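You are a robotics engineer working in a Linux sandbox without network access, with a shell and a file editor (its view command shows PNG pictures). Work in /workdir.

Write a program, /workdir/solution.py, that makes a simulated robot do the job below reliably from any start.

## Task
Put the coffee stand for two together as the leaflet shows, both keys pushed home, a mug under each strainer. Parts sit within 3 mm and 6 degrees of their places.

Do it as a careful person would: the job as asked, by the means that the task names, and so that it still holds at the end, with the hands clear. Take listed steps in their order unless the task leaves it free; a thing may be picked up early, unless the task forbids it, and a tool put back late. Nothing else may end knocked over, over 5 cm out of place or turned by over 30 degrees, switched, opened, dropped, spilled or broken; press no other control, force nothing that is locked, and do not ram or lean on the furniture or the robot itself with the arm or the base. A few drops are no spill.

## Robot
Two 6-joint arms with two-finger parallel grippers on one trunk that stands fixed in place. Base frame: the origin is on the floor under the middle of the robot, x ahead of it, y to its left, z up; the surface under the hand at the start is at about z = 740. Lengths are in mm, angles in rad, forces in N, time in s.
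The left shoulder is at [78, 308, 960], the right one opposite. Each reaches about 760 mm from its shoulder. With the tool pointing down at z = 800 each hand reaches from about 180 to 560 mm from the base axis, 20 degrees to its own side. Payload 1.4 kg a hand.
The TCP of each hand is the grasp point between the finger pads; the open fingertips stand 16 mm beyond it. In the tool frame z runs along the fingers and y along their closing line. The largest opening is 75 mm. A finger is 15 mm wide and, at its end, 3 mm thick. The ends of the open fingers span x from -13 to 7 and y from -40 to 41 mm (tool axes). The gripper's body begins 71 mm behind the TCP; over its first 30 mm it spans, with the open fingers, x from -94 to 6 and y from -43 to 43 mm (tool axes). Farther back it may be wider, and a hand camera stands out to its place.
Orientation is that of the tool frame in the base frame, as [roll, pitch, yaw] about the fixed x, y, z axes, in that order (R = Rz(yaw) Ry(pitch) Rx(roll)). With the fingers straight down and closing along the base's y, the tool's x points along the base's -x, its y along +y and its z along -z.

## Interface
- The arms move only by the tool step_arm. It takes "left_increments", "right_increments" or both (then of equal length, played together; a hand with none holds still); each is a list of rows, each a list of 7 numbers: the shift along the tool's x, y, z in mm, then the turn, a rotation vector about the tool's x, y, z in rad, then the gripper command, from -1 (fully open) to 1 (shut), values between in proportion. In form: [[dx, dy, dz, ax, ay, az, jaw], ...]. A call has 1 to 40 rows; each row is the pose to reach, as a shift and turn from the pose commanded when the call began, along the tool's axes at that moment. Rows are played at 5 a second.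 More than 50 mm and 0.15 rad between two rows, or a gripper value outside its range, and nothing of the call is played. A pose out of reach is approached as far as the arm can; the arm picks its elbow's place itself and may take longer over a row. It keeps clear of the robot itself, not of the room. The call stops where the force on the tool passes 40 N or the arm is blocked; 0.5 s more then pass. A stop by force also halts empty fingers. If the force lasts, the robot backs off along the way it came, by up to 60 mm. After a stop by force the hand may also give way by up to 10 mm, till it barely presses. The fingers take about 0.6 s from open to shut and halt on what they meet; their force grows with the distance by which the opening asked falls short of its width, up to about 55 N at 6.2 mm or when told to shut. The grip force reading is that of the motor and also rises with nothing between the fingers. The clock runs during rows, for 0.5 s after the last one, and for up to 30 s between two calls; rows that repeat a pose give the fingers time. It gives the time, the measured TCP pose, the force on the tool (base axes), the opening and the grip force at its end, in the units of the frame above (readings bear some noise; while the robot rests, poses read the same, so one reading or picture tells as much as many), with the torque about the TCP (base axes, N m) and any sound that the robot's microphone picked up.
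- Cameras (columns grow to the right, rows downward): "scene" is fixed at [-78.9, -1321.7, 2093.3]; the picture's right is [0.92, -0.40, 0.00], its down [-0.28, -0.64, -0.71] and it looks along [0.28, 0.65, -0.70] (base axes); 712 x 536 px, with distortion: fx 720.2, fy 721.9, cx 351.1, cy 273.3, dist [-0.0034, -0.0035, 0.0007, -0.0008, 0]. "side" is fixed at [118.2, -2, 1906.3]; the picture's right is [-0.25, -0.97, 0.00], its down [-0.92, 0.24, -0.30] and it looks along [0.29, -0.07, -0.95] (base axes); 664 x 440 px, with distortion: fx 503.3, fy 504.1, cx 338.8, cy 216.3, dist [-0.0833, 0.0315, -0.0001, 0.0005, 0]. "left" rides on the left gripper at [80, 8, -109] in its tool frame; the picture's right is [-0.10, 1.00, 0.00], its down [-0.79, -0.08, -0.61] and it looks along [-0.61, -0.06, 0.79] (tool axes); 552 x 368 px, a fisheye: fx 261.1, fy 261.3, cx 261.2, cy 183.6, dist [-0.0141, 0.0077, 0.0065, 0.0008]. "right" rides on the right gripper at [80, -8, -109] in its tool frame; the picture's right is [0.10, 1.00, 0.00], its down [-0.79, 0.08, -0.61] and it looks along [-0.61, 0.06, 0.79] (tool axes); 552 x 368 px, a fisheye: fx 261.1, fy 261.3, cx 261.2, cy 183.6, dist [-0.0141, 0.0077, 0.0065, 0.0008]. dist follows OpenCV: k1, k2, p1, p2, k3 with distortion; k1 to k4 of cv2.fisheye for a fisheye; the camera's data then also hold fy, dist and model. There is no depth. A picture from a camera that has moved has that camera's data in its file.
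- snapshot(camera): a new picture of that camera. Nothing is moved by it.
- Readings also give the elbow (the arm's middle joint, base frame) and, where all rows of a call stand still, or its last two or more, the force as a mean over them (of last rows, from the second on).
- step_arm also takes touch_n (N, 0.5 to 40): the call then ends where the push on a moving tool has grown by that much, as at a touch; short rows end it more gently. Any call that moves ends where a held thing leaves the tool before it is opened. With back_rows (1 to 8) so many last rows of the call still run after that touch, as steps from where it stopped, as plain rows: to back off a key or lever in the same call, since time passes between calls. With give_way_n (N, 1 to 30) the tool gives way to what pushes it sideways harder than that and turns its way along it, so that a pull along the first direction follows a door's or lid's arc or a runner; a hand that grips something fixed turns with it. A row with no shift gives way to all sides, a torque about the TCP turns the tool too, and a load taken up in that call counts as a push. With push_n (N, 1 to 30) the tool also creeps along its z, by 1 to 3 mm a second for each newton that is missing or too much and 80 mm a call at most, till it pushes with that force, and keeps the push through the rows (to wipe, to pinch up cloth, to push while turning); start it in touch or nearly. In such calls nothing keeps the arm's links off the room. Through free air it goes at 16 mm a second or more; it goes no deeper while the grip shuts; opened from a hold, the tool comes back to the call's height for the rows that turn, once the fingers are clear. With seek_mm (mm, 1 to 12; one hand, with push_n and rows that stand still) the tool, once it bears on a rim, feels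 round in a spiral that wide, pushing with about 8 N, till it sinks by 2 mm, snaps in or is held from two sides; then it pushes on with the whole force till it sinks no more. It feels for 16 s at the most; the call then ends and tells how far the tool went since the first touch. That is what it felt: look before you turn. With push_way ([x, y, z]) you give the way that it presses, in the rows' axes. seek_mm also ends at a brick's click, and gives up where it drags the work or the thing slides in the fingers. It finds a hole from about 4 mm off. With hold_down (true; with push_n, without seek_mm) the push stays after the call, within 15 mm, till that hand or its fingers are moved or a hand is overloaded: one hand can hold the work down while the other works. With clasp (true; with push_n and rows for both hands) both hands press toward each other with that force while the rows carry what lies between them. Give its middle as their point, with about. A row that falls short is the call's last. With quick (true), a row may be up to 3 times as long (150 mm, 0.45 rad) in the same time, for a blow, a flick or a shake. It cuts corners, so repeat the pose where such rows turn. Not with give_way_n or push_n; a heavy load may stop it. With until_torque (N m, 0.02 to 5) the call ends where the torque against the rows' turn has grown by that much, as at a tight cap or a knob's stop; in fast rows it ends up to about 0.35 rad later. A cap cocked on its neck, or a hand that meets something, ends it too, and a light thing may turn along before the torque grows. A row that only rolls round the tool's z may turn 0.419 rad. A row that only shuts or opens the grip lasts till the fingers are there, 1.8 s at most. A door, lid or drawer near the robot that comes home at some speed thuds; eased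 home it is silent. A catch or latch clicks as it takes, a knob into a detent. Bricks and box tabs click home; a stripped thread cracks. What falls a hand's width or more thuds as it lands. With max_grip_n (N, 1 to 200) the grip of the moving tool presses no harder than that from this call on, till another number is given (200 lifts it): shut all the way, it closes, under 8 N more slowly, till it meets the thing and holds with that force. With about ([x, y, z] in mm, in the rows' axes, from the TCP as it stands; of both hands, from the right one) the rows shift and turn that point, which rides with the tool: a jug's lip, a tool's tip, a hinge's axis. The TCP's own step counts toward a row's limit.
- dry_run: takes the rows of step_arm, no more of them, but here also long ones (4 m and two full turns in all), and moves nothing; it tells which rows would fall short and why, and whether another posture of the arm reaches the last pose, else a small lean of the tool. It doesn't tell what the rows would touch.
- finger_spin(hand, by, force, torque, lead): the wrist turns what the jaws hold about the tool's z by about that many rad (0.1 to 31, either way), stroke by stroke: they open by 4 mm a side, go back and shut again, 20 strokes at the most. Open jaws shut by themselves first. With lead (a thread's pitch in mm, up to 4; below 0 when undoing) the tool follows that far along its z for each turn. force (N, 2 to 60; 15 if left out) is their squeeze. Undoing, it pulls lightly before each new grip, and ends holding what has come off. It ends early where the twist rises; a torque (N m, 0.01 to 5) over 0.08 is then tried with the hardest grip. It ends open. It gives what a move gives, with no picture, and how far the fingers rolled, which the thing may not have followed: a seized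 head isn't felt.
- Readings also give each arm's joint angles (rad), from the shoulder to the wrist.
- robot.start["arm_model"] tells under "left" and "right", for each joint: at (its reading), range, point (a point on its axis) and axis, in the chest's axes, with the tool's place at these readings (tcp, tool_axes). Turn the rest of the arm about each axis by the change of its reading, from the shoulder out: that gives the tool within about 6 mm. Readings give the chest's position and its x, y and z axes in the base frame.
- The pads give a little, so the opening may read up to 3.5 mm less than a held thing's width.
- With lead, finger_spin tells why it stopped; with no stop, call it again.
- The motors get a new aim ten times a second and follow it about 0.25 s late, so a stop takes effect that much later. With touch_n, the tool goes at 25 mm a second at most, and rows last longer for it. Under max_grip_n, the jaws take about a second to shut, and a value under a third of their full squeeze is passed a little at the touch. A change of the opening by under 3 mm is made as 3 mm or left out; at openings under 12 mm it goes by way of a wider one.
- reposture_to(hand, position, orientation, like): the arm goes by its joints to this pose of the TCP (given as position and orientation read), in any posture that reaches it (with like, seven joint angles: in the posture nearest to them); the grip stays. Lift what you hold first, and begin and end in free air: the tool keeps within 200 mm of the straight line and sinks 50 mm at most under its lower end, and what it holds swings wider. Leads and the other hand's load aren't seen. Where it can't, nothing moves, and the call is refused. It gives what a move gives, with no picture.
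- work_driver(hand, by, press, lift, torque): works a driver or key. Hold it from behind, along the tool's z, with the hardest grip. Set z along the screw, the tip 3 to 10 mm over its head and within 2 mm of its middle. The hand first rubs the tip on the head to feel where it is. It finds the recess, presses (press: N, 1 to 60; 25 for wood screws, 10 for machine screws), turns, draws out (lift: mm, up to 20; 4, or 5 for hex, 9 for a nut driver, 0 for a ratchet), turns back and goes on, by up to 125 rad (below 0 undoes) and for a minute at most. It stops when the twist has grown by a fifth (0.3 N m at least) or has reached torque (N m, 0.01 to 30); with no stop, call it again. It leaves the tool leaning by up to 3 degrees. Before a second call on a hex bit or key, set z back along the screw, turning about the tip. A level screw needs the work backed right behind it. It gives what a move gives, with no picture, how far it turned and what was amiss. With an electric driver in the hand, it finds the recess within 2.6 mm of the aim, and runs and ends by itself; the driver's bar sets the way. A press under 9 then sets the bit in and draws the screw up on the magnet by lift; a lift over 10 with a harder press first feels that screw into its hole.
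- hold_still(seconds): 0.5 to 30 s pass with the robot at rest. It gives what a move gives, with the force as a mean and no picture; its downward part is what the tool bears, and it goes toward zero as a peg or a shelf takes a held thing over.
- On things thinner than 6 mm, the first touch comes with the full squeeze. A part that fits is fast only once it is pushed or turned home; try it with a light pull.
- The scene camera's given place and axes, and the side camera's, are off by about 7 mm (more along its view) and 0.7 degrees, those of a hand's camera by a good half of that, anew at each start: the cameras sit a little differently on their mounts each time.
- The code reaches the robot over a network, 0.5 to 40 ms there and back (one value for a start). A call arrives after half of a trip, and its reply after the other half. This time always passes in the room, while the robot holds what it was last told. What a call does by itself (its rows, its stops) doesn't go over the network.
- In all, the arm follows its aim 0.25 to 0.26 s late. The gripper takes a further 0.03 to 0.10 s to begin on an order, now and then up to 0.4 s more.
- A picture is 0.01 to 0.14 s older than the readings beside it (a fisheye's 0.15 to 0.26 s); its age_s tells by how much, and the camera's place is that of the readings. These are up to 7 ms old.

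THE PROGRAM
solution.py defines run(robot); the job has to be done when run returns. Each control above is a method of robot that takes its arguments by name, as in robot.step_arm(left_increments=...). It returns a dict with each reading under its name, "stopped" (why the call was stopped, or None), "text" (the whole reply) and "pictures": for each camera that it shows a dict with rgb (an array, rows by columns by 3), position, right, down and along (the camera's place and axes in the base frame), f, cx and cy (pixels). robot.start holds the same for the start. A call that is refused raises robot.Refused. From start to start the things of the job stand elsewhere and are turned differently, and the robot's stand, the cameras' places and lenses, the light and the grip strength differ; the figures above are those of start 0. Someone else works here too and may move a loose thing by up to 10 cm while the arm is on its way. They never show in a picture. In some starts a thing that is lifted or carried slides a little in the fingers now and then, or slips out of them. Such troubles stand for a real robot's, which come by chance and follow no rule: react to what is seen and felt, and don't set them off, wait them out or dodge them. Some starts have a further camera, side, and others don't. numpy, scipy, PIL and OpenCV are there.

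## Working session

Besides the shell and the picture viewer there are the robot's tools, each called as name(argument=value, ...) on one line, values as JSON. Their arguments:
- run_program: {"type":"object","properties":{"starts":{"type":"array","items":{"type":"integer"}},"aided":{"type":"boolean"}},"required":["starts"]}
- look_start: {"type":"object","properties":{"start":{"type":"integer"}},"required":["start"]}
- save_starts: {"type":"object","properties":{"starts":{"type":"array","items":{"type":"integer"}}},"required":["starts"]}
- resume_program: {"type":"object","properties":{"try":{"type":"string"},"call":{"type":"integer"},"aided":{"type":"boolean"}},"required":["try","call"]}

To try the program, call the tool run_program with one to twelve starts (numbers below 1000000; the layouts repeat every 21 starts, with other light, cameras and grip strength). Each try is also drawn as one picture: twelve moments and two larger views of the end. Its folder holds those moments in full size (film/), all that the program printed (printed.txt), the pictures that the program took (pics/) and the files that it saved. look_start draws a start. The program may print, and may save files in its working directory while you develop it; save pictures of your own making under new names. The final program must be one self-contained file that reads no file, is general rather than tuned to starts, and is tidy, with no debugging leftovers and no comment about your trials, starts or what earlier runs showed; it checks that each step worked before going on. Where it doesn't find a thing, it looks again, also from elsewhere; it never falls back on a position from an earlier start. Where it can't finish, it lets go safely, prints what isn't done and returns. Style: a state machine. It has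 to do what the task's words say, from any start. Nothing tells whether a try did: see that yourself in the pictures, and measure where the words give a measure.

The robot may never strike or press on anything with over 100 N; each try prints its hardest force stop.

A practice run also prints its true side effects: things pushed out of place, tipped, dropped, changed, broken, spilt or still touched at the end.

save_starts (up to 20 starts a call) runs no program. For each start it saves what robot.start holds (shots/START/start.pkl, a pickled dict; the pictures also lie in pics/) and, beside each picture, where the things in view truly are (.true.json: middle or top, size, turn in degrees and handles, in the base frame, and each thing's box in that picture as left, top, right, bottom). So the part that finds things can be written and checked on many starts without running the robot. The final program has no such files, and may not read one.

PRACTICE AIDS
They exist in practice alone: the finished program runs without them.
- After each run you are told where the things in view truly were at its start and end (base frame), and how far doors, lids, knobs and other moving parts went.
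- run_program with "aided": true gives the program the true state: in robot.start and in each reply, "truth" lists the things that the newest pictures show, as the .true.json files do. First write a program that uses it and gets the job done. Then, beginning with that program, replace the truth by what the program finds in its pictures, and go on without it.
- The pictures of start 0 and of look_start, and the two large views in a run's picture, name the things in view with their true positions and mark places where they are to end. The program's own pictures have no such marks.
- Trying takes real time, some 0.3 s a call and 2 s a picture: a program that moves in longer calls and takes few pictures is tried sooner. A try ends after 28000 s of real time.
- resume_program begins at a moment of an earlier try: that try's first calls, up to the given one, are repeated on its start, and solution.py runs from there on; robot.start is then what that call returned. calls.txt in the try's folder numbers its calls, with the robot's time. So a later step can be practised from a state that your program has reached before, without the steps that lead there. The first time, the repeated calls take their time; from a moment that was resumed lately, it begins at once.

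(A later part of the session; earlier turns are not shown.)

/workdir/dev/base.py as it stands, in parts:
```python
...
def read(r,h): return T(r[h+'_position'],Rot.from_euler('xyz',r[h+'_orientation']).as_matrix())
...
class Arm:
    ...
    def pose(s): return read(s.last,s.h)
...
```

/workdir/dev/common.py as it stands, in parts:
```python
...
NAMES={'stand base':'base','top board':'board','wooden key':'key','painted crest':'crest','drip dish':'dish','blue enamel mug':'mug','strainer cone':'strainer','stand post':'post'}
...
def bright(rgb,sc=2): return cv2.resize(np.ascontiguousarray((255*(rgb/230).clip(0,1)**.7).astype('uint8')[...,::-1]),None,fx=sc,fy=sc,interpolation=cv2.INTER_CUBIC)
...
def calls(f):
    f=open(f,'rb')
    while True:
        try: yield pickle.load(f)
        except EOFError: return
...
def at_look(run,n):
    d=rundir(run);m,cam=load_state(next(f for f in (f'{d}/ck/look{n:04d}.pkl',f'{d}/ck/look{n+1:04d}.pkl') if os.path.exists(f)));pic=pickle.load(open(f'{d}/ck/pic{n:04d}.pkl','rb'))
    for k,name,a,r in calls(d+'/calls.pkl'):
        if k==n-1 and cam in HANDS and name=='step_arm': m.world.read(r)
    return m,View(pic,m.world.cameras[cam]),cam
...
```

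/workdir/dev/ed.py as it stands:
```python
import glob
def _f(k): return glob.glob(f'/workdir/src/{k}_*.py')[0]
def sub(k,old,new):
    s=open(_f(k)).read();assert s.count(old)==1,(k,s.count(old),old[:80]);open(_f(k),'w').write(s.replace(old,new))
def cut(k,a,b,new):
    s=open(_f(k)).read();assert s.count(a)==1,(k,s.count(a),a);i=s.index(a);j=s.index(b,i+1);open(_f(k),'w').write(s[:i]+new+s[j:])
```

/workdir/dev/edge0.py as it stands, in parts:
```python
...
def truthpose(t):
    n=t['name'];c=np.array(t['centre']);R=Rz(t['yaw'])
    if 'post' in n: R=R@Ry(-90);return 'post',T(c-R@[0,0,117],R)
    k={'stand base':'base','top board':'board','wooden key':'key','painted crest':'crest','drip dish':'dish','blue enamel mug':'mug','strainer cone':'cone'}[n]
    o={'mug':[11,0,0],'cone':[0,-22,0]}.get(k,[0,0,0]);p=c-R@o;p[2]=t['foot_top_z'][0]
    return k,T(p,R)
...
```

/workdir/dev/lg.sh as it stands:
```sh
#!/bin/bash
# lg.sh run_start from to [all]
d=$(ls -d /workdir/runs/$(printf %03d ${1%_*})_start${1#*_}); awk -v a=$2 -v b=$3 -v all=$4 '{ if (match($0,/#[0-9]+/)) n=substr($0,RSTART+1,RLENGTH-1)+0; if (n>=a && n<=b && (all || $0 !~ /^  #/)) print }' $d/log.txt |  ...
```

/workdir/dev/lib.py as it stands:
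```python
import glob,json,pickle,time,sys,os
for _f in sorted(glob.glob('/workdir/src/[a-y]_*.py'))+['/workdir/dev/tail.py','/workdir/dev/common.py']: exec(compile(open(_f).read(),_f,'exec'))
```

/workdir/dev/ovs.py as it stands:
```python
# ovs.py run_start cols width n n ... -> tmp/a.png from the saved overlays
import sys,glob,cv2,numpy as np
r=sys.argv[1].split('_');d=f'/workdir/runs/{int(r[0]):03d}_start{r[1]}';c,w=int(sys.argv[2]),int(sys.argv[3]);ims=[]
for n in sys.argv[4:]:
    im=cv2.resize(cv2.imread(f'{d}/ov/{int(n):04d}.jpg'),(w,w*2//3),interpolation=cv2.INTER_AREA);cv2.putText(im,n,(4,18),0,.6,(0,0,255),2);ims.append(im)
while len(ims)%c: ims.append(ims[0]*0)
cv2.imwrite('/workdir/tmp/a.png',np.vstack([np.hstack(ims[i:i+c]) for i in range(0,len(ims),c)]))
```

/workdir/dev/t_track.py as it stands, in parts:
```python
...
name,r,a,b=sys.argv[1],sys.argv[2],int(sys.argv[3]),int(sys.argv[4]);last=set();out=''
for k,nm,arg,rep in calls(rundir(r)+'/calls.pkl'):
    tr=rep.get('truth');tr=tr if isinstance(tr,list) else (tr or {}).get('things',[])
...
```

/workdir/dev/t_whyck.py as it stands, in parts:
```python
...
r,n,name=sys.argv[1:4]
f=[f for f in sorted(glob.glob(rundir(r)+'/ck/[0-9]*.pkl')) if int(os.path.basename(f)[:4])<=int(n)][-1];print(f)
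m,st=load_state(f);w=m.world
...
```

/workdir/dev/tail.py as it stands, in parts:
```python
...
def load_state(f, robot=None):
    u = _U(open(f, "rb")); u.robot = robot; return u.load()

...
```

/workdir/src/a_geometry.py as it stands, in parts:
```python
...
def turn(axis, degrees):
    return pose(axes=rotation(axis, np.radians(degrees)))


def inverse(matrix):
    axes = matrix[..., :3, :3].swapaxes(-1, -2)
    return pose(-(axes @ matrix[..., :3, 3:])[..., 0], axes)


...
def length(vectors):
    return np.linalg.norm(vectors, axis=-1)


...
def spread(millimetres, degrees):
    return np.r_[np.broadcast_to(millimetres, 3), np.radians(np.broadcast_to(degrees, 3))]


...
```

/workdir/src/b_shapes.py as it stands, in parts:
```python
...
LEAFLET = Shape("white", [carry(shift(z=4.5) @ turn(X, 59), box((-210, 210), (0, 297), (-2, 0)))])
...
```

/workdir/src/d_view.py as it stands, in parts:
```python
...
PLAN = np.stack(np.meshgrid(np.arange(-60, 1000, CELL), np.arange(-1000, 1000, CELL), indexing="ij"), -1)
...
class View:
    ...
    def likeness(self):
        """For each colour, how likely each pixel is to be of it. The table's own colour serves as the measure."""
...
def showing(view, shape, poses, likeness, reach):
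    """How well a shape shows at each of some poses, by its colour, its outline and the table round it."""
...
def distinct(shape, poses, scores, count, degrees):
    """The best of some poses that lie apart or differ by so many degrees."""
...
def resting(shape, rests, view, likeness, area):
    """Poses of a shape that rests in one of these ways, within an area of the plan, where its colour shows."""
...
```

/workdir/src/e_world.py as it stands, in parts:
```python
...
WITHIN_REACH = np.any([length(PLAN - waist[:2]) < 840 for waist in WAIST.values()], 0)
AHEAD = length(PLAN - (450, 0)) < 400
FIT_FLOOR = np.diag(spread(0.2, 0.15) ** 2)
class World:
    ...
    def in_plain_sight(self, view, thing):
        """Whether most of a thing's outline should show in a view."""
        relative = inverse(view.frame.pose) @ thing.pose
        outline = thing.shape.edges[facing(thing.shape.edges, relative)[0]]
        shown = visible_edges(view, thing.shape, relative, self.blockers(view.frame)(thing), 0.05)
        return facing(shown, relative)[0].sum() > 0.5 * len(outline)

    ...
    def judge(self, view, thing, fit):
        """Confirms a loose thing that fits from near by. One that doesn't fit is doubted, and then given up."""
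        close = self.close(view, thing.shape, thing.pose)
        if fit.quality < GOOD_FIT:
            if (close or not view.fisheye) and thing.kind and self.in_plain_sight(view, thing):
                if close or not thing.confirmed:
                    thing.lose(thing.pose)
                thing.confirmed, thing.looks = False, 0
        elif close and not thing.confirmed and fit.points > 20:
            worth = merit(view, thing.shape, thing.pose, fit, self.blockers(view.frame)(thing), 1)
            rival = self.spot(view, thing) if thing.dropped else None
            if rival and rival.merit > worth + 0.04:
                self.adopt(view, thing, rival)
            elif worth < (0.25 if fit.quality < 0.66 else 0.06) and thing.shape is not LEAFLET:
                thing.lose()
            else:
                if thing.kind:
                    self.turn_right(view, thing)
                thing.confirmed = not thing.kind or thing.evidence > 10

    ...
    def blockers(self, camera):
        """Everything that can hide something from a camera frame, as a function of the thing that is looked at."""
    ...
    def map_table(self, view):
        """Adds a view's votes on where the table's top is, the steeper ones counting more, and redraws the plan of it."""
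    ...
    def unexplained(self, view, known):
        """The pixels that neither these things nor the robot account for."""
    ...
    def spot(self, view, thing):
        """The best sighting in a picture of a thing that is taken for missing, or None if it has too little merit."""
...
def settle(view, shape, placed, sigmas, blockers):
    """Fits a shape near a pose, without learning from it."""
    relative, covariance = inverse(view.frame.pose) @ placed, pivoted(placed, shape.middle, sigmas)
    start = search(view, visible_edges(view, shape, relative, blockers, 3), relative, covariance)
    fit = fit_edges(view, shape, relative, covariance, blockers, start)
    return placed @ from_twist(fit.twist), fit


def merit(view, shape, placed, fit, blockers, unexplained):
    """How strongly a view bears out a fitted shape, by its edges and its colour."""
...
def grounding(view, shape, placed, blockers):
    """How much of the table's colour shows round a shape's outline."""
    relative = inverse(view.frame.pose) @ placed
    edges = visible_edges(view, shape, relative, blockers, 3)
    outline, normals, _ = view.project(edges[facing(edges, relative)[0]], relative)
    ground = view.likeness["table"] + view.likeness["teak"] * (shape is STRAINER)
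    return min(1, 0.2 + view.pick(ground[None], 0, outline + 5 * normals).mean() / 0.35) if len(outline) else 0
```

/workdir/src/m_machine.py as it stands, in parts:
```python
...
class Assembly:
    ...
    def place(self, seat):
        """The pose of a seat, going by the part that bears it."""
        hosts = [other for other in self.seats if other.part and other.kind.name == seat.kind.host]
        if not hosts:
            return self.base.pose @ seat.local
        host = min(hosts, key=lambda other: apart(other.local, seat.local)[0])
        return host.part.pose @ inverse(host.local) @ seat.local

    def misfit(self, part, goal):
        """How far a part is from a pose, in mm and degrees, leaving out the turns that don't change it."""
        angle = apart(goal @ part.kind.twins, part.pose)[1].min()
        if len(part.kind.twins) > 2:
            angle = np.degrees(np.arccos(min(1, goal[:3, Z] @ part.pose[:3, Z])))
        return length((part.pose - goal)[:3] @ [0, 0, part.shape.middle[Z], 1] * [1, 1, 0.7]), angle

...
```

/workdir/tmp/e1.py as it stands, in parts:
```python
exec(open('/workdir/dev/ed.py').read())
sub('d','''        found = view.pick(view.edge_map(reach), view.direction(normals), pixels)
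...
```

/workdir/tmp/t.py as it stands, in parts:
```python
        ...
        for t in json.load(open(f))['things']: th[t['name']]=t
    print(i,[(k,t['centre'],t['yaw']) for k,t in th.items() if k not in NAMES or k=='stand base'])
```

```bash
cd /workdir && export OMP_NUM_THREADS=1; W=230 dev/lg.sh 24_50 0 110 | head -50
```

```text
STATE #0 t=0 real=0 survey 
LOOK #3 side 12.3s | base:missing>loose post:missing>loose crest:missing>loose key:missing>loose key:missing>loose
LOOK #4 scene 18.5s | leaflet:missing>loose board:missing>loose mug:missing>loose mug:missing>loose dish:missing>loose dish:missing>loose strainer:missing>loose strainer:missing>loose
LOOK #7 left 7.1s bas:0.47/148 pos:0.67/133 lea:0.77/114 key:0.89/45 key:0.72/45 cre:0.90/35 mug:0.00/7 | leaflet~12 board~12 post~4 mug~13 mug~13 dish~12 dish~13 strainer~13 strainer~13
LOOK #10 left 3.8s bas:0.46/314 boa:0.72/255 pos:0.71/89 lea:0.80/79 key:0.84/48 key:0.72/47 cre:0.80/36 | board~16 mug~7 mug~5 dish~5 dish~6 strainer~7 strainer~7
LOOK #14 right 5.6s bas:0.53/331 boa:0.48/296 mug:0.69/102 pos:0.36/63 dis:0.71/71 mug:0.62/54 dis:0.78/52 cre:0.60/52 str:0.85/43 key:0.57/42 lea:0.00/0 key:0.71/30 | board~6 mug~7 mug~7 dish~6 dish~8 strainer~7 strainer~6
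LOOK #17 right 4.0s boa:0.72/409 bas:0.49/133 dis:0.63/107 lea:0.75/90 mug:0.86/71 mug:0.62/51 | 
STATE #18 t=46 real=77 locate 
LOOK #21 right 5.5s mug:0.74/178 str:0.87/178 str:0.86/120 dis:0.84/50 | 
LOOK #25 left 3.5s boa:0.78/190 lea:0.84/176 pos:0.69/94 cre:0.88/58 bas:0.42/32 | 
LOOK #29 right 3.1s boa:0.72/480 lea:0.69/124 dis:0.65/115 str:0.85/47 bas:0.47/42 | 
LOOK #33 left 4.2s bas:0.49/262 boa:0.55/213 pos:0.72/155 lea:0.61/101 key:0.76/72 key:0.63/66 cre:0.77/61 dis:0.69/39 | 
LOOK #37 right 4.5s str:0.84/200 str:0.88/182 dis:0.67/38 | 
LOOK #38 side 3.8s lea:0.88/248 boa:0.67/230 bas:0.54/168 str:0.82/89 str:0.81/88 pos:0.67/83 mug:0.74/69 dis:0.82/54 cre:0.71/34 key:0.74/24 key:0.73/26 dis:0.64/21 | 
LOOK #39 scene 5.0s boa:0.69/441 bas:0.41/326 lea:0.78/287 pos:0.69/152 mug:0.79/81 mug:0.78/80 dis:0.75/76 str:0.89/68 dis:0.76/65 str:0.85/62 key:0.76/42 cre:0.81/38 key:0.74/36 | 
LOOK #42 right 3.0s boa:0.73/460 bas:0.50/251 lea:0.76/138 dis:0.63/137 mug:0.76/110 str:0.79/92 mug:0.82/37 dis:0.70/37 str:0.41/25 pos:0.66/19 | 
LOOK #45 right 8.4s str:0.86/221 str:0.84/193 dis:0.66/135 | 
LOOK #49 right 4.4s bas:0.43/296 boa:0.70/190 mug:0.77/160 lea:0.66/79 dis:0.77/65 dis:0.80/60 pos:0.76/38 cre:0.66/34 key:0.64/20 | 
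LOOK #52 right 4.8s str:0.85/195 lea:0.72/136 str:0.80/130 dis:0.68/114 boa:0.79/106 | 
LOOK #53 side 2.6s lea:0.89/247 boa:0.68/240 bas:0.49/160 str:0.82/89 str:0.79/81 pos:0.69/79 mug:0.72/69 dis:0.80/54 cre:0.73/34 key:0.74/26 key:0.77/24 | 
LOOK #54 scene 2.3s boa:0.69/437 bas:0.40/326 lea:0.80/285 pos:0.71/147 str:0.83/95 mug:0.77/82 mug:0.79/80 dis:0.76/76 dis:0.77/65 key:0.80/42 cre:0.82/38 key:0.76/36 str:0.84/16 | 
LOOK #57 right 2.9s boa:0.70/382 bas:0.53/230 str:0.89/141 mug:0.82/106 str:0.86/93 lea:0.70/87 dis:0.78/85 | 
LOOK #60 right 3.7s str:0.85/224 str:0.82/123 dis:0.70/115 | 
LOOK #64 right 3.0s bas:0.36/207 pos:0.73/135 boa:0.80/118 lea:0.73/89 key:0.73/54 cre:0.70/38 key:0.74/31 | post:missing>loose
LOOK #67 right 3.0s bas:0.38/337 pos:0.33/269 boa:0.73/206 mug:0.71/157 pos:0.66/162 cre:0.69/66 str:0.76/61 dis:0.81/50 dis:0.78/45 key:0.67/36 str:0.68/28 lea:0.73/20 mug:0.88/18 | post:loose>missing
LOOK #70 right 2.9s bas:0.36/440 boa:0.75/230 pos:0.68/127 mug:0.78/66 lea:0.75/63 cre:0.63/56 key:0.56/57 dis:0.79/55 key:0.74/50 | 
LOOK #71 side 2.1s boa:0.70/291 lea:0.89/247 bas:0.49/186 str:0.83/89 str:0.80/88 mug:0.71/69 mug:0.68/67 dis:0.67/58 dis:0.82/54 pos:0.67/35 key:0.79/23 cre:0.65/14 | 
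LOOK #72 scene 3.1s boa:0.68/437 bas:0.42/327 lea:0.82/286 pos:0.69/147 str:0.86/97 str:0.85/92 mug:0.77/82 mug:0.79/80 dis:0.74/76 dis:0.77/65 key:0.81/42 cre:0.82/38 key:0.79/36 | 
LOOK #75 right 2.4s bas:0.45/267 boa:0.75/229 lea:0.80/67 pos:0.69/57 mug:0.62/49 cre:0.72/41 key:0.72/36 key:0.70/18 | 
LOOK #79 left 3.0s bas:0.42/277 boa:0.76/206 pos:0.70/160 lea:0.57/80 mug:0.83/67 key:0.78/65 key:0.67/59 dis:0.83/39 cre:0.77/44 | 
LOOK #83 right 4.1s boa:0.63/482 bas:0.56/224 lea:0.86/193 mug:0.81/87 str:0.71/67 dis:0.81/23 str:0.75/19 | 
LOOK #86 right 2.8s str:0.84/221 str:0.88/188 mug:0.73/178 | 
LOOK #87 side 3.0s boa:0.70/291 lea:0.89/247 bas:0.49/213 pos:0.69/80 str:0.80/69 mug:0.72/69 str:0.62/45 dis:0.71/40 cre:0.73/34 key:0.80/23 key:0.75/23 dis:0.60/15 | 
LOOK #88 scene 2.3s boa:0.67/439 bas:0.41/328 lea:0.81/286 pos:0.70/147 str:0.86/97 mug:0.76/84 mug:0.80/79 dis:0.75/76 str:0.82/67 dis:0.78/65 key:0.81/42 cre:0.82/38 key:0.80/36 | 
LOOK #92 right 2.8s bas:0.39/245 boa:0.82/132 pos:0.72/115 lea:0.75/77 key:0.71/53 key:0.75/33 cre:0.55/15 | post:missing>loose
LOOK #95 right 2.8s bas:0.42/400 boa:0.75/310 pos:0.30/270 lea:0.59/100 pos:0.69/99 key:0.67/64 key:0.68/45 cre:0.64/26 | post:loose>missing
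LOOK #99 left 2.4s boa:0.72/218 bas:0.30/109 lea:0.80/102 pos:0.79/99 cre:0.73/87 | 
LOOK #102 left 2.2s boa:0.76/256 lea:0.76/225 bas:0.35/116 dis:0.82/43 pos:0.72/42 str:0.64/29 str:0.68/28 | 
LOOK #105 left 2.3s bas:0.49/216 pos:0.80/121 boa:0.68/97 key:0.74/56 key:0.64/56 cre:0.68/46 dis:0.83/37 lea:0.82/29 str:0.71/14 | 
LOOK #106 side 2.1s boa:0.70/292 lea:0.88/247 bas:0.48/225 str:0.83/89 str:0.80/88 pos:0.67/81 dis:0.65/58 mug:0.71/42 cre:0.78/34 key:0.81/23 key:0.75/23 | 
LOOK #107 scene 2.3s boa:0.68/438 bas:0.41/327 lea:0.80/286 pos:0.69/146 str:0.86/97 str:0.84/92 mug:0.77/84 mug:0.78/79 dis:0.78/76 dis:0.78/65 key:0.80/42 cre:0.84/38 key:0.80/36 | 
```

```bash
cd /workdir && export OMP_NUM_THREADS=1; python3 dev/ovs.py 24_50 2 800 3 39 33 70
```

```text
(no output)
```

View /workdir/tmp/a.png

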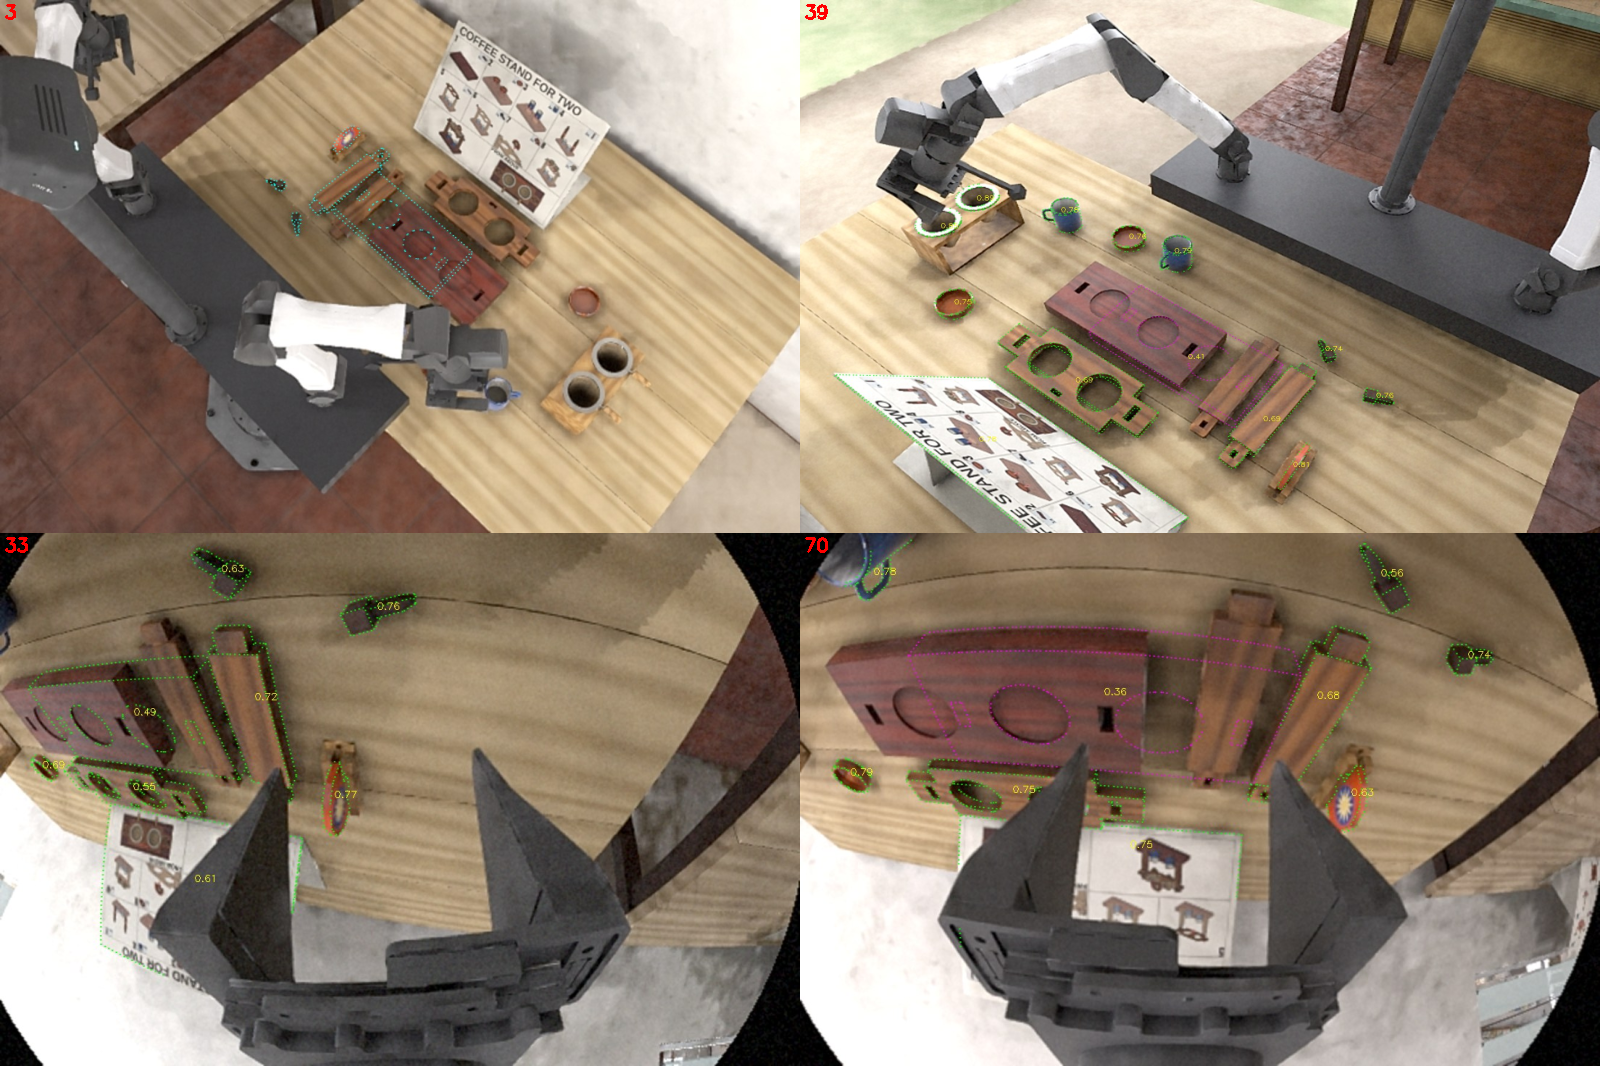

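```bash
cd /workdir && export OMP_NUM_THREADS=1; sed -n '/^def showing/,/^def resting/p' src/d_view.py; cat > tmp/t1.py <<'E'
exec(open('/workdir/dev/lib.py').read())
m,v,cam=at_look('24_50',3);w=m.world;w.map_table(v)
t=m.base;shape=t.shape;bl=w.blockers(v.frame)(t);mask=w.unexplained(v,[]);lk=v.likeness[shape.colour]*mask
poses=resting(shape,t.rests,v,lk,w.table);sc=showing(v,shape,poses,lk,5);print(len(poses))
for p0 in distinct(shape,poses,sc,8,100):
    p,fit=settle(v,shape,p0,spread((5,5,.4),(.2,.2,6)),bl)
    print('  ',p0[:3,3],p[:3,3],f'q{fit.quality:.2f} g{grounding(v,shape,p,bl):.2f} m{merit(v,shape,p,fit,bl,mask):.2f}')
p=pose((445,-250,740))@turn(Z,-90)
print('true score',showing(v,shape,p[None],lk,5),sc.max(),length(poses[:,:2,3]-p[:2,3]).min())
p,fit=settle(v,shape,p,spread((9,9,.4),(.2,.2,6)),bl)
print('  true',p[:3,3],showing(v,shape,p[None],lk,5),f'q{fit.quality:.2f} g{grounding(v,shape,p,bl):.2f} m{merit(v,shape,p,fit,bl,mask):.2f}')
cv2.imwrite('/workdir/tmp/a.png',np.hstack([bright(v.rgb,1),cv2.cvtColor(np.uint8(255*lk),cv2.COLOR_GRAY2BGR)]))
E
python3 tmp/t1.py; grep -n "^BASE" -A4 src/b_shapes.py
```

```text
def showing(view, shape, poses, likeness, reach):
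    """How well a shape shows at each of some poses, by its colour, its outline and the table round it."""
    relative = inverse(view.frame.pose) @ poses
    colour = view.pick(likeness[None], 0, view.pixels(carry(relative, shape.body))).mean(1)
    best, scores = np.argsort(-colour)[:min(3000, (colour > 0.15).sum())], np.zeros(len(poses))
    if len(best):
        edges = shape.edges[np.logical_or(*facing(shape.edges, relative[best[::len(best) // 30 + 1]])).any(0)]
        edges = edges[::len(edges) // 220 + 1]
        pixels, normals, steps = view.project(edges, relative[best])
        weights = facing(edges, relative[best])[0] * (steps + 1e-3)
        found = view.pick(view.edge_map(reach), view.direction(normals), pixels)
        found += 0.5 * view.pick(view.likeness["table"][None], 0, pixels + (reach + 1) * normals)
        scores[best] = colour[best] + 1.5 * (found * weights).sum(1) / (weights.sum(1) + 1e-9)
    return scores


def distinct(shape, poses, scores, count, degrees):
    """The best of some poses that lie apart or differ by so many degrees."""
    left, chosen = poses[np.argsort(-scores)[:(scores > 0).sum()]], []
    while len(left) and len(chosen) < count:
        chosen.append(left[0])
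        distance, angle = apart(left[0] @ pose(shape.middle), left @ pose(shape.middle))
        left = left[(distance > 8 + shape.radius / 6) | (angle > degrees)]
    return np.reshape(chosen, (-1, 4, 4))


def resting(shape, rests, view, likeness, area):
34740
   [ 441.92 -216.52  740.  ] [ 447.84 -251.23  739.93] q0.73 g1.00 m0.73
   [ 445.77 -198.42  740.  ] [ 447.47 -212.63  739.97] q0.52 g1.00 m0.52
   [ 445.77 -150.42  740.  ] [ 447.45 -140.9   740.02] q0.48 g1.00 m0.47
   [ 454.43 -146.66  740.  ] [ 448.44 -141.01  739.99] q0.47 g0.99 m0.47
   [ 466.43 -182.66  740.  ] [ 459.17 -183.37  739.96] q0.34 g0.75 m0.34
   [ 399.64 -238.38  740.  ] [ 395.63 -236.27  740.01] q0.22 g1.00 m0.22
   [ 457.57 -101.34  740.  ] [ 456.22 -103.02  740.  ] q0.31 g1.00 m0.23
   [ 429.5 -179.5  740. ] [ 446.76 -179.34  740.03] q0.45 g0.97 m0.45
true score [2.31] 1.807824876527752 22.192095789638817
  true [ 447.78 -251.59  739.99] [2.33] q0.71 g1.00 m0.71
169:BASE = Shape(
170-    "rosewood", [box((-155, 155), (-70, 70), (0, 33))],
171-    [Bore(circle(36.5, 33, side * CUP_X), (0, 0, -5), through=False) for side in SIDES]
172-    + [Bore(oblong(6.3, 15.4, 33, side * POST_X), (0, 0, -21), through=False) for side in SIDES])
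173-BOARD = Shape(
```

View /workdir/tmp/a.png

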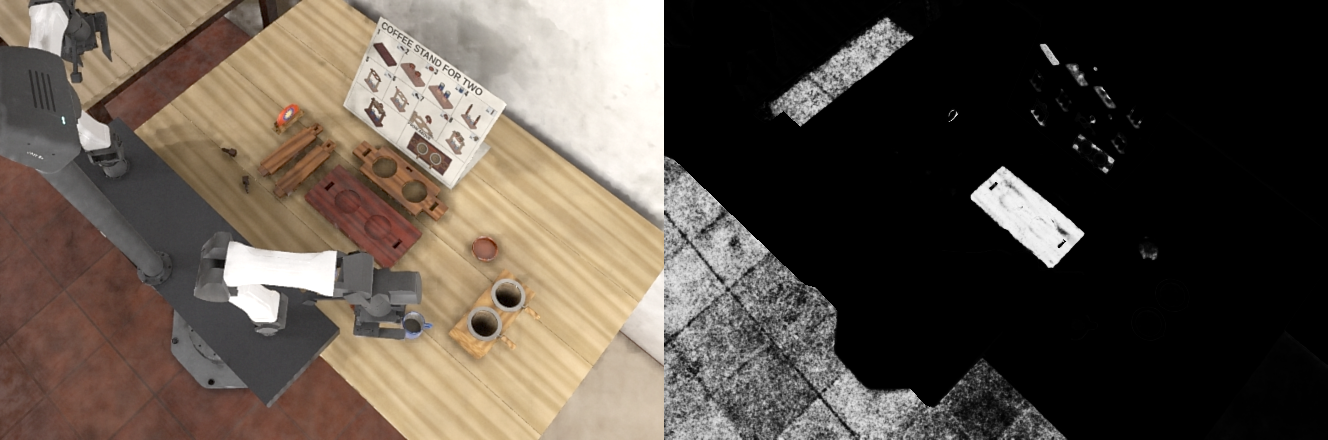

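```bash
cd /workdir && export OMP_NUM_THREADS=1; cat > tmp/t1.py <<'E'
exec(open('/workdir/dev/lib.py').read())
m,v,cam=at_look('24_50',3);w=m.world;w.map_table(v)
g=lambda a:cv2.cvtColor(np.uint8(255*np.clip(a,0,1)),cv2.COLOR_GRAY2BGR)
h=v.rgb.shape[0];r=lambda a:cv2.resize(a,(a.shape[1]*h//a.shape[0],h))
cv2.imwrite('/workdir/tmp/a.png',np.hstack([g(v.likeness['table']),r(g(w.votes+.3)),r(g(w.table))]))
print([(x,y,v.rgb[y,x]) for x,y in ((200,120),(330,40),(560,220),(600,300),(450,380))])
E
python3 tmp/t1.py; sed -n '1,75p' src/d_view.py
```

```text
[(200, 120, array([140, 114,  81], dtype=uint8)), (330, 40, array([167, 140, 100], dtype=uint8)), (560, 220, array([165, 135,  92], dtype=uint8)), (600, 300, array([199, 165, 117], dtype=uint8)), (450, 380, array([177, 147, 100], dtype=uint8))]

# ------------------------------------------------------------------------------------------------- pictures

def camera_pose(picture):
    axes = np.array([picture["right"], picture["down"], picture["along"]], float).T
    return pose(picture["position"], Rotation.from_matrix(axes).as_matrix())


def opponent(rgb):
    """Brightness, red against green and green against blue."""
    return np.asarray(rgb, np.float32) @ np.float32([[1 / 3, 1, 0], [1 / 3, -1, 1], [1 / 3, 0, -1]])


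CELL = 6
PLAN = np.stack(np.meshgrid(np.arange(-60, 1000, CELL), np.arange(-1000, 1000, CELL), indexing="ij"), -1)


def cells(points):
    """The row and column of the plan at which each point lies."""
    return np.int32(((points[..., :2] - PLAN[0, 0]) / CELL + 0.5).clip(0, np.subtract(PLAN.shape[:2], 1)))


def fill(plan, points, value):
    cv2.fillConvexPoly(plan, cv2.convexHull(cells(points)[:, ::-1].copy()), value)


class View:
    """A picture, with its lens and the frame of its camera."""
    DIRECTIONS = 8

    def __init__(self, picture, frame):
        self.rgb, self.frame = np.ascontiguousarray(picture["rgb"], np.uint8), frame
        self.fisheye = "fisheye" in str(picture.get("model"))
        self.focus = np.array([picture["f"], picture.get("fy", picture["f"])])
        self.centre = np.array([picture["cx"], picture["cy"]])
        self.lens = np.r_[picture.get("dist", []), np.zeros(5)][:5]
        self.size = np.array(self.rgb.shape[1::-1])
        self.edge_maps = {}

    def pixels(self, points):
        """Where points, given in the camera's frame, show."""
        if self.fisheye:
            radius = np.maximum(np.hypot(points[..., X], points[..., Y]), 1e-6)
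            angle = np.minimum(np.arctan2(radius, points[..., Z]), 1.5)
            bent = angle * np.polyval([*self.lens[3::-1], 1], angle ** 2)
            return points[..., :2] * (bent / radius)[..., None] * self.focus + self.centre
        k1, k2, p1, p2, k3 = self.lens
        x, y = np.moveaxis((points[..., :2] / np.maximum(points[..., 2:], 1)).clip(-1.2, 1.2), -1, 0)
        square = x * x + y * y
        gain = np.polyval([k3, k2, k1, 1], square)
        bent = [x * gain + 2 * p1 * x * y + p2 * (square + 2 * x * x),
                y * gain + 2 * p2 * x * y + p1 * (square + 2 * y * y)]
        return np.stack(bent, -1) * self.focus + self.centre

    def shows(self, pixels):
        inside = ((pixels > 4) & (pixels < self.size - 5)).all(-1)
        return inside & (length((pixels - self.centre) / self.focus) < 1.05)

    def pick(self, maps, layer, pixels):
        columns, rows = np.moveaxis((pixels + 0.5).clip(0, self.size - 1).astype(np.int32), -1, 0)
        return maps[layer, rows, columns]

    @cached_property
    def smooth(self):
        return cv2.GaussianBlur(self.rgb.astype(np.float32), (0, 0), 0.6)

    def from_above(self, image, height):
        """An image of the picture's size, laid out over the plan of the table as it shows at this height."""
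        pixels = self.pixels(carry(inverse(self.frame.pose), np.c_[PLAN.reshape(-1, 2), np.full(PLAN.size // 2, height)]))
        pixels[~self.shows(pixels)] = -9
        return cv2.remap(image, pixels.astype(np.float32).reshape(PLAN.shape), None, cv2.INTER_LINEAR)

    @cached_property
    def likeness(self):
        """For each colour, how likely each pixel is to be of it. The table's own colour serves as the measure."""
```

View /workdir/tmp/a.png

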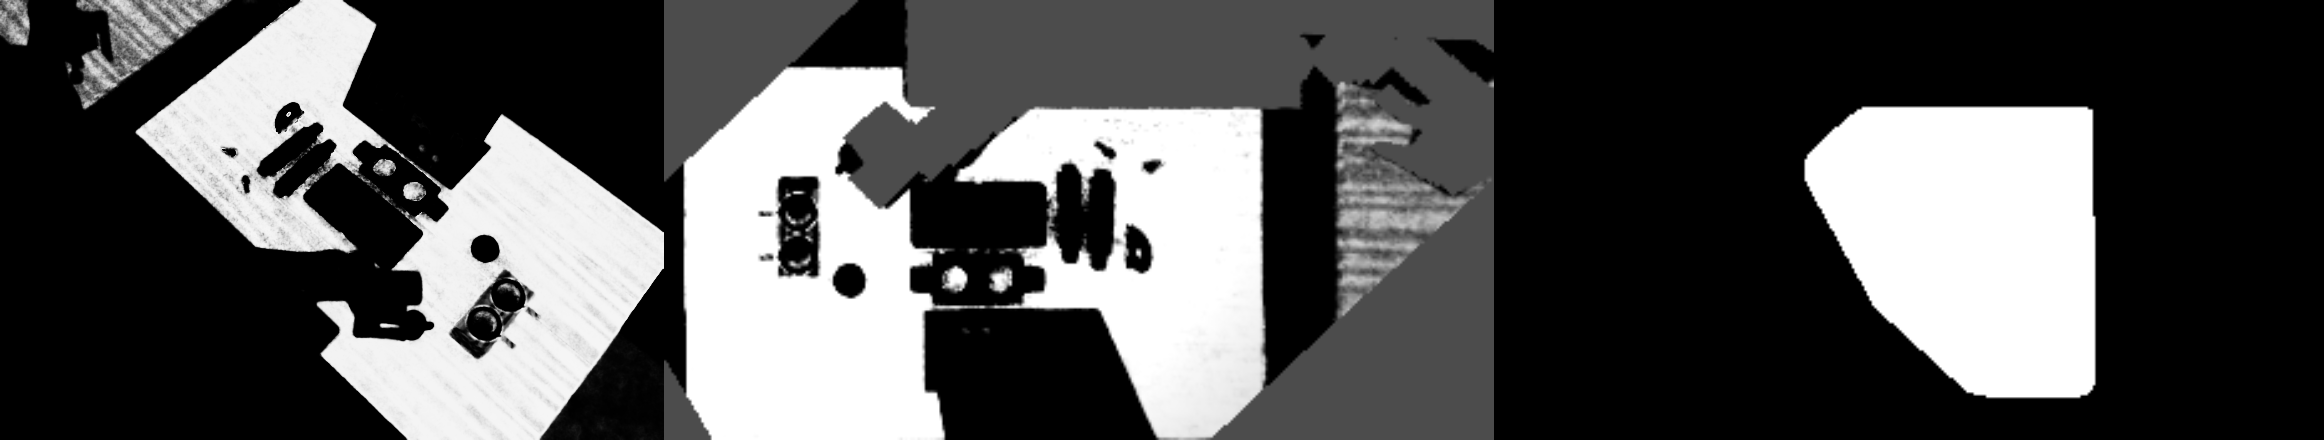

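```bash
cd /workdir && export OMP_NUM_THREADS=1; python3 - <<'E'
exec(open('/workdir/dev/ed.py').read())
sub('e','AHEAD = length(PLAN - (450, 0)) < 400','AHEAD = length(PLAN - (450, 0)) < 465')
sub('e','''            if (close or not view.fisheye) and thing.kind and self.in_plain_sight(view, thing):''','''            if (close or not view.fisheye) and thing.shape is not LEAFLET and self.in_plain_sight(view, thing):''')
sub('e','''rival = self.spot(view, thing) if thing.dropped else None''','''rival = self.spot(view, thing) if thing.dropped or fit.quality < 0.6 else None''')
E
cat > dev/t_insp.py <<'E'
# t_insp.py run : after each inspect, believed and true offsets (base frame) of parts whose belief is off by > LIM
exec(open('/workdir/dev/lib.py').read())
LIM=float(os.environ.get('LIM',1.8));E={}
for d in sorted(glob.glob(f'/workdir/runs/{int(sys.argv[1]):03d}_*')):
    fs=sorted(glob.glob(d+'/ck/[0-9]*.pkl'),key=os.path.getmtime);out=''
    ins=[int(os.path.basename(f)[:4]) for f in fs if 'inspect' in f]
    want={min(n for n in (int(os.path.basename(f)[:4]) for f in fs if 'choose' in f) if n>i) for i in ins};tru={};th=[]
    for k,nm,a,rep in calls(d+'/calls.pkl'):
        tr=rep.get('truth') or []
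        if tr: th=tr+[t for t in th if not any(u['name']==t['name'] and length(np.subtract(u['centre'],t['centre']))<30 for u in tr)]
        if k in want: tru[k]=list(th)
    for n in sorted(want):
        m,_=load_state(f'{d}/ck/{n:04d}_choose.pkl');b=[t for t in tru[n] if t['name']=='stand base'][0];B=pose([*b['centre'][:2],740])@turn(Z,b['yaw']);out+=f' #{n}'
        for s in m.seats:
            if not s.part: continue
            mine=inverse(m.base.pose)@s.part.pose;c=[(inverse(B)@truthpose(t)[1]) for t in tru[n] if NAMES.get(t['name'])==s.kind.name]
            T=min(c,key=lambda T:length(T[:2,3]-mine[:2,3]));err=(mine-T)[:2,3];E.setdefault(s.kind.name,[]).append(err);ms=m.misfit(s.part,m.place(s))
            if length(err)>LIM or ms[0]>2.5 or ms[1]>5: out+=f' {s.kind.name}:est{(mine-s.local)[:3,3].round(1)} true{(T-s.local)[:2,3].round(1)} misfit {ms[0]:.1f}/{ms[1]:.0f}'
    print(d[-2:],out)
for k,e in E.items(): print(k,np.mean(e,0),np.std(e,0))
E
python3 dev/t_insp.py 24 | sed -E 's/ +/ /g; s/\[ /[/g; s/ \]/]/g'
```

```text
50 
51 #827 #1222 strainer:est[-0.6 -0.1 0.3] true[0. -2.] misfit 0.9/0
54 #872 #1265 strainer:est[-2.6 -1.2 0.4] true[-2. -3.] misfit 2.9/1 strainer:est[-2.1 -1.1 0.3] true[-1.8 -3.] misfit 2.4/2 #1444
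58 #909 dish:est[-1.5 3.2 -0.6] true[-1. 1.] misfit 3.5/0 #1279 dish:est[-1.8 2.6 -1.2] true[-1. 1.] misfit 3.2/1
59 #839 #1263 dish:est[-1.7 -2.3 0.3] true[-1. 1.] misfit 2.9/1 strainer:est[-0.3 0.2 0.2] true[-0.6 -2.] misfit 0.6/1
60 #1027 dish:est[2.1 1.6 -0.1] true[1. 1.] misfit 2.6/0 #1524 dish:est[2.6 0.4 0.6] true[1. 1.] misfit 2.6/1 strainer:est[-2.4 0. 0.5] true[-2. -2.] misfit 2.5/0
61 #1005 #1410 strainer:est[-0.9 0.2 0.4] true[0. -2.] misfit 0.9/1 strainer:est[-0.4 0.1 0.3] true[0. -2.] misfit 0.6/0
62 #932 #1366
63 #953 #1390 strainer:est[-0.3 -1.2 0.5] true[0. -3.] misfit 1.8/0
64 #926 #1307 strainer:est[-2.2 -0.3 0.3] true[-1.8 -2.] misfit 2.6/2
65 #901 #1309 strainer:est[-1.2 -0. 0.6] true[-1. -2.] misfit 1.9/1 strainer:est[-1.7 -0.8 0.2] true[-1.8 -3.] misfit 2.5/2
66 #1020 #1416 strainer:est[-0.5 1.1 0.3] true[0. -1.] misfit 0.6/0
dish [0.06 -0.35] [0.67 1.]
mug [0.05 0.15] [0.41 0.34]
post [0.05 0.28] [0.23 0.26]
board [-0.17 -0.3] [0.34 0.36]
key [-0.04 0.1] [0.53 0.46]
crest [-0.05 -0.38] [0.33 0.37]
strainer [-0.24 1.72] [0.32 0.34]
```

```bash
cd /workdir; ls; wc -l src/*; cat dev/mk.sh; ls runs | tail -20; df -h . | tail -1
```

```text
dev
pics
runs
shots
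solution.py
src
src_bak1
src_bak10
src_bak2
src_bak3
src_bak4
src_bak5
src_bak6
src_bak7
src_bak8
src_bak9
start0
tmp
   164 src/a_geometry.py
   264 src/b_shapes.py
   130 src/c_belief.py
   304 src/d_view.py
   439 src/e_world.py
   174 src/f_parts.py
   282 src/g_plan.py
   175 src/h_arm.py
   641 src/m_machine.py
  2573 total
#!/bin/bash
# mk.sh final            -> solution.py without tail
# mk.sh [python lines]   -> solution.py with dev tail; extra lines (RESUME=..., STOP_AT=...) or @file appended
cd /workdir; cat src/[a-y]_*.py > solution.py
if [ "$1" != final ]; then cat dev/tail.py >> solution.py
for a in "$@"; do if [[ $a == @* ]]; then cat "${a:1}" >> solution.py; else echo "$a" >> solution.py; fi; done; fi
python3 -c "import ast;ast.parse(open('/workdir/solution.py').read())"
023_start50
023_start51
023_start52
023_start53
023_start54
023_start55
023_start56
023_start57
024_start50
024_start51
024_start54
024_start58
024_start59
024_start60
024_start61
024_start62
024_start63
024_start64
024_start65
024_start66
/dev/vda        252G  7.5G   74G  10% /
```

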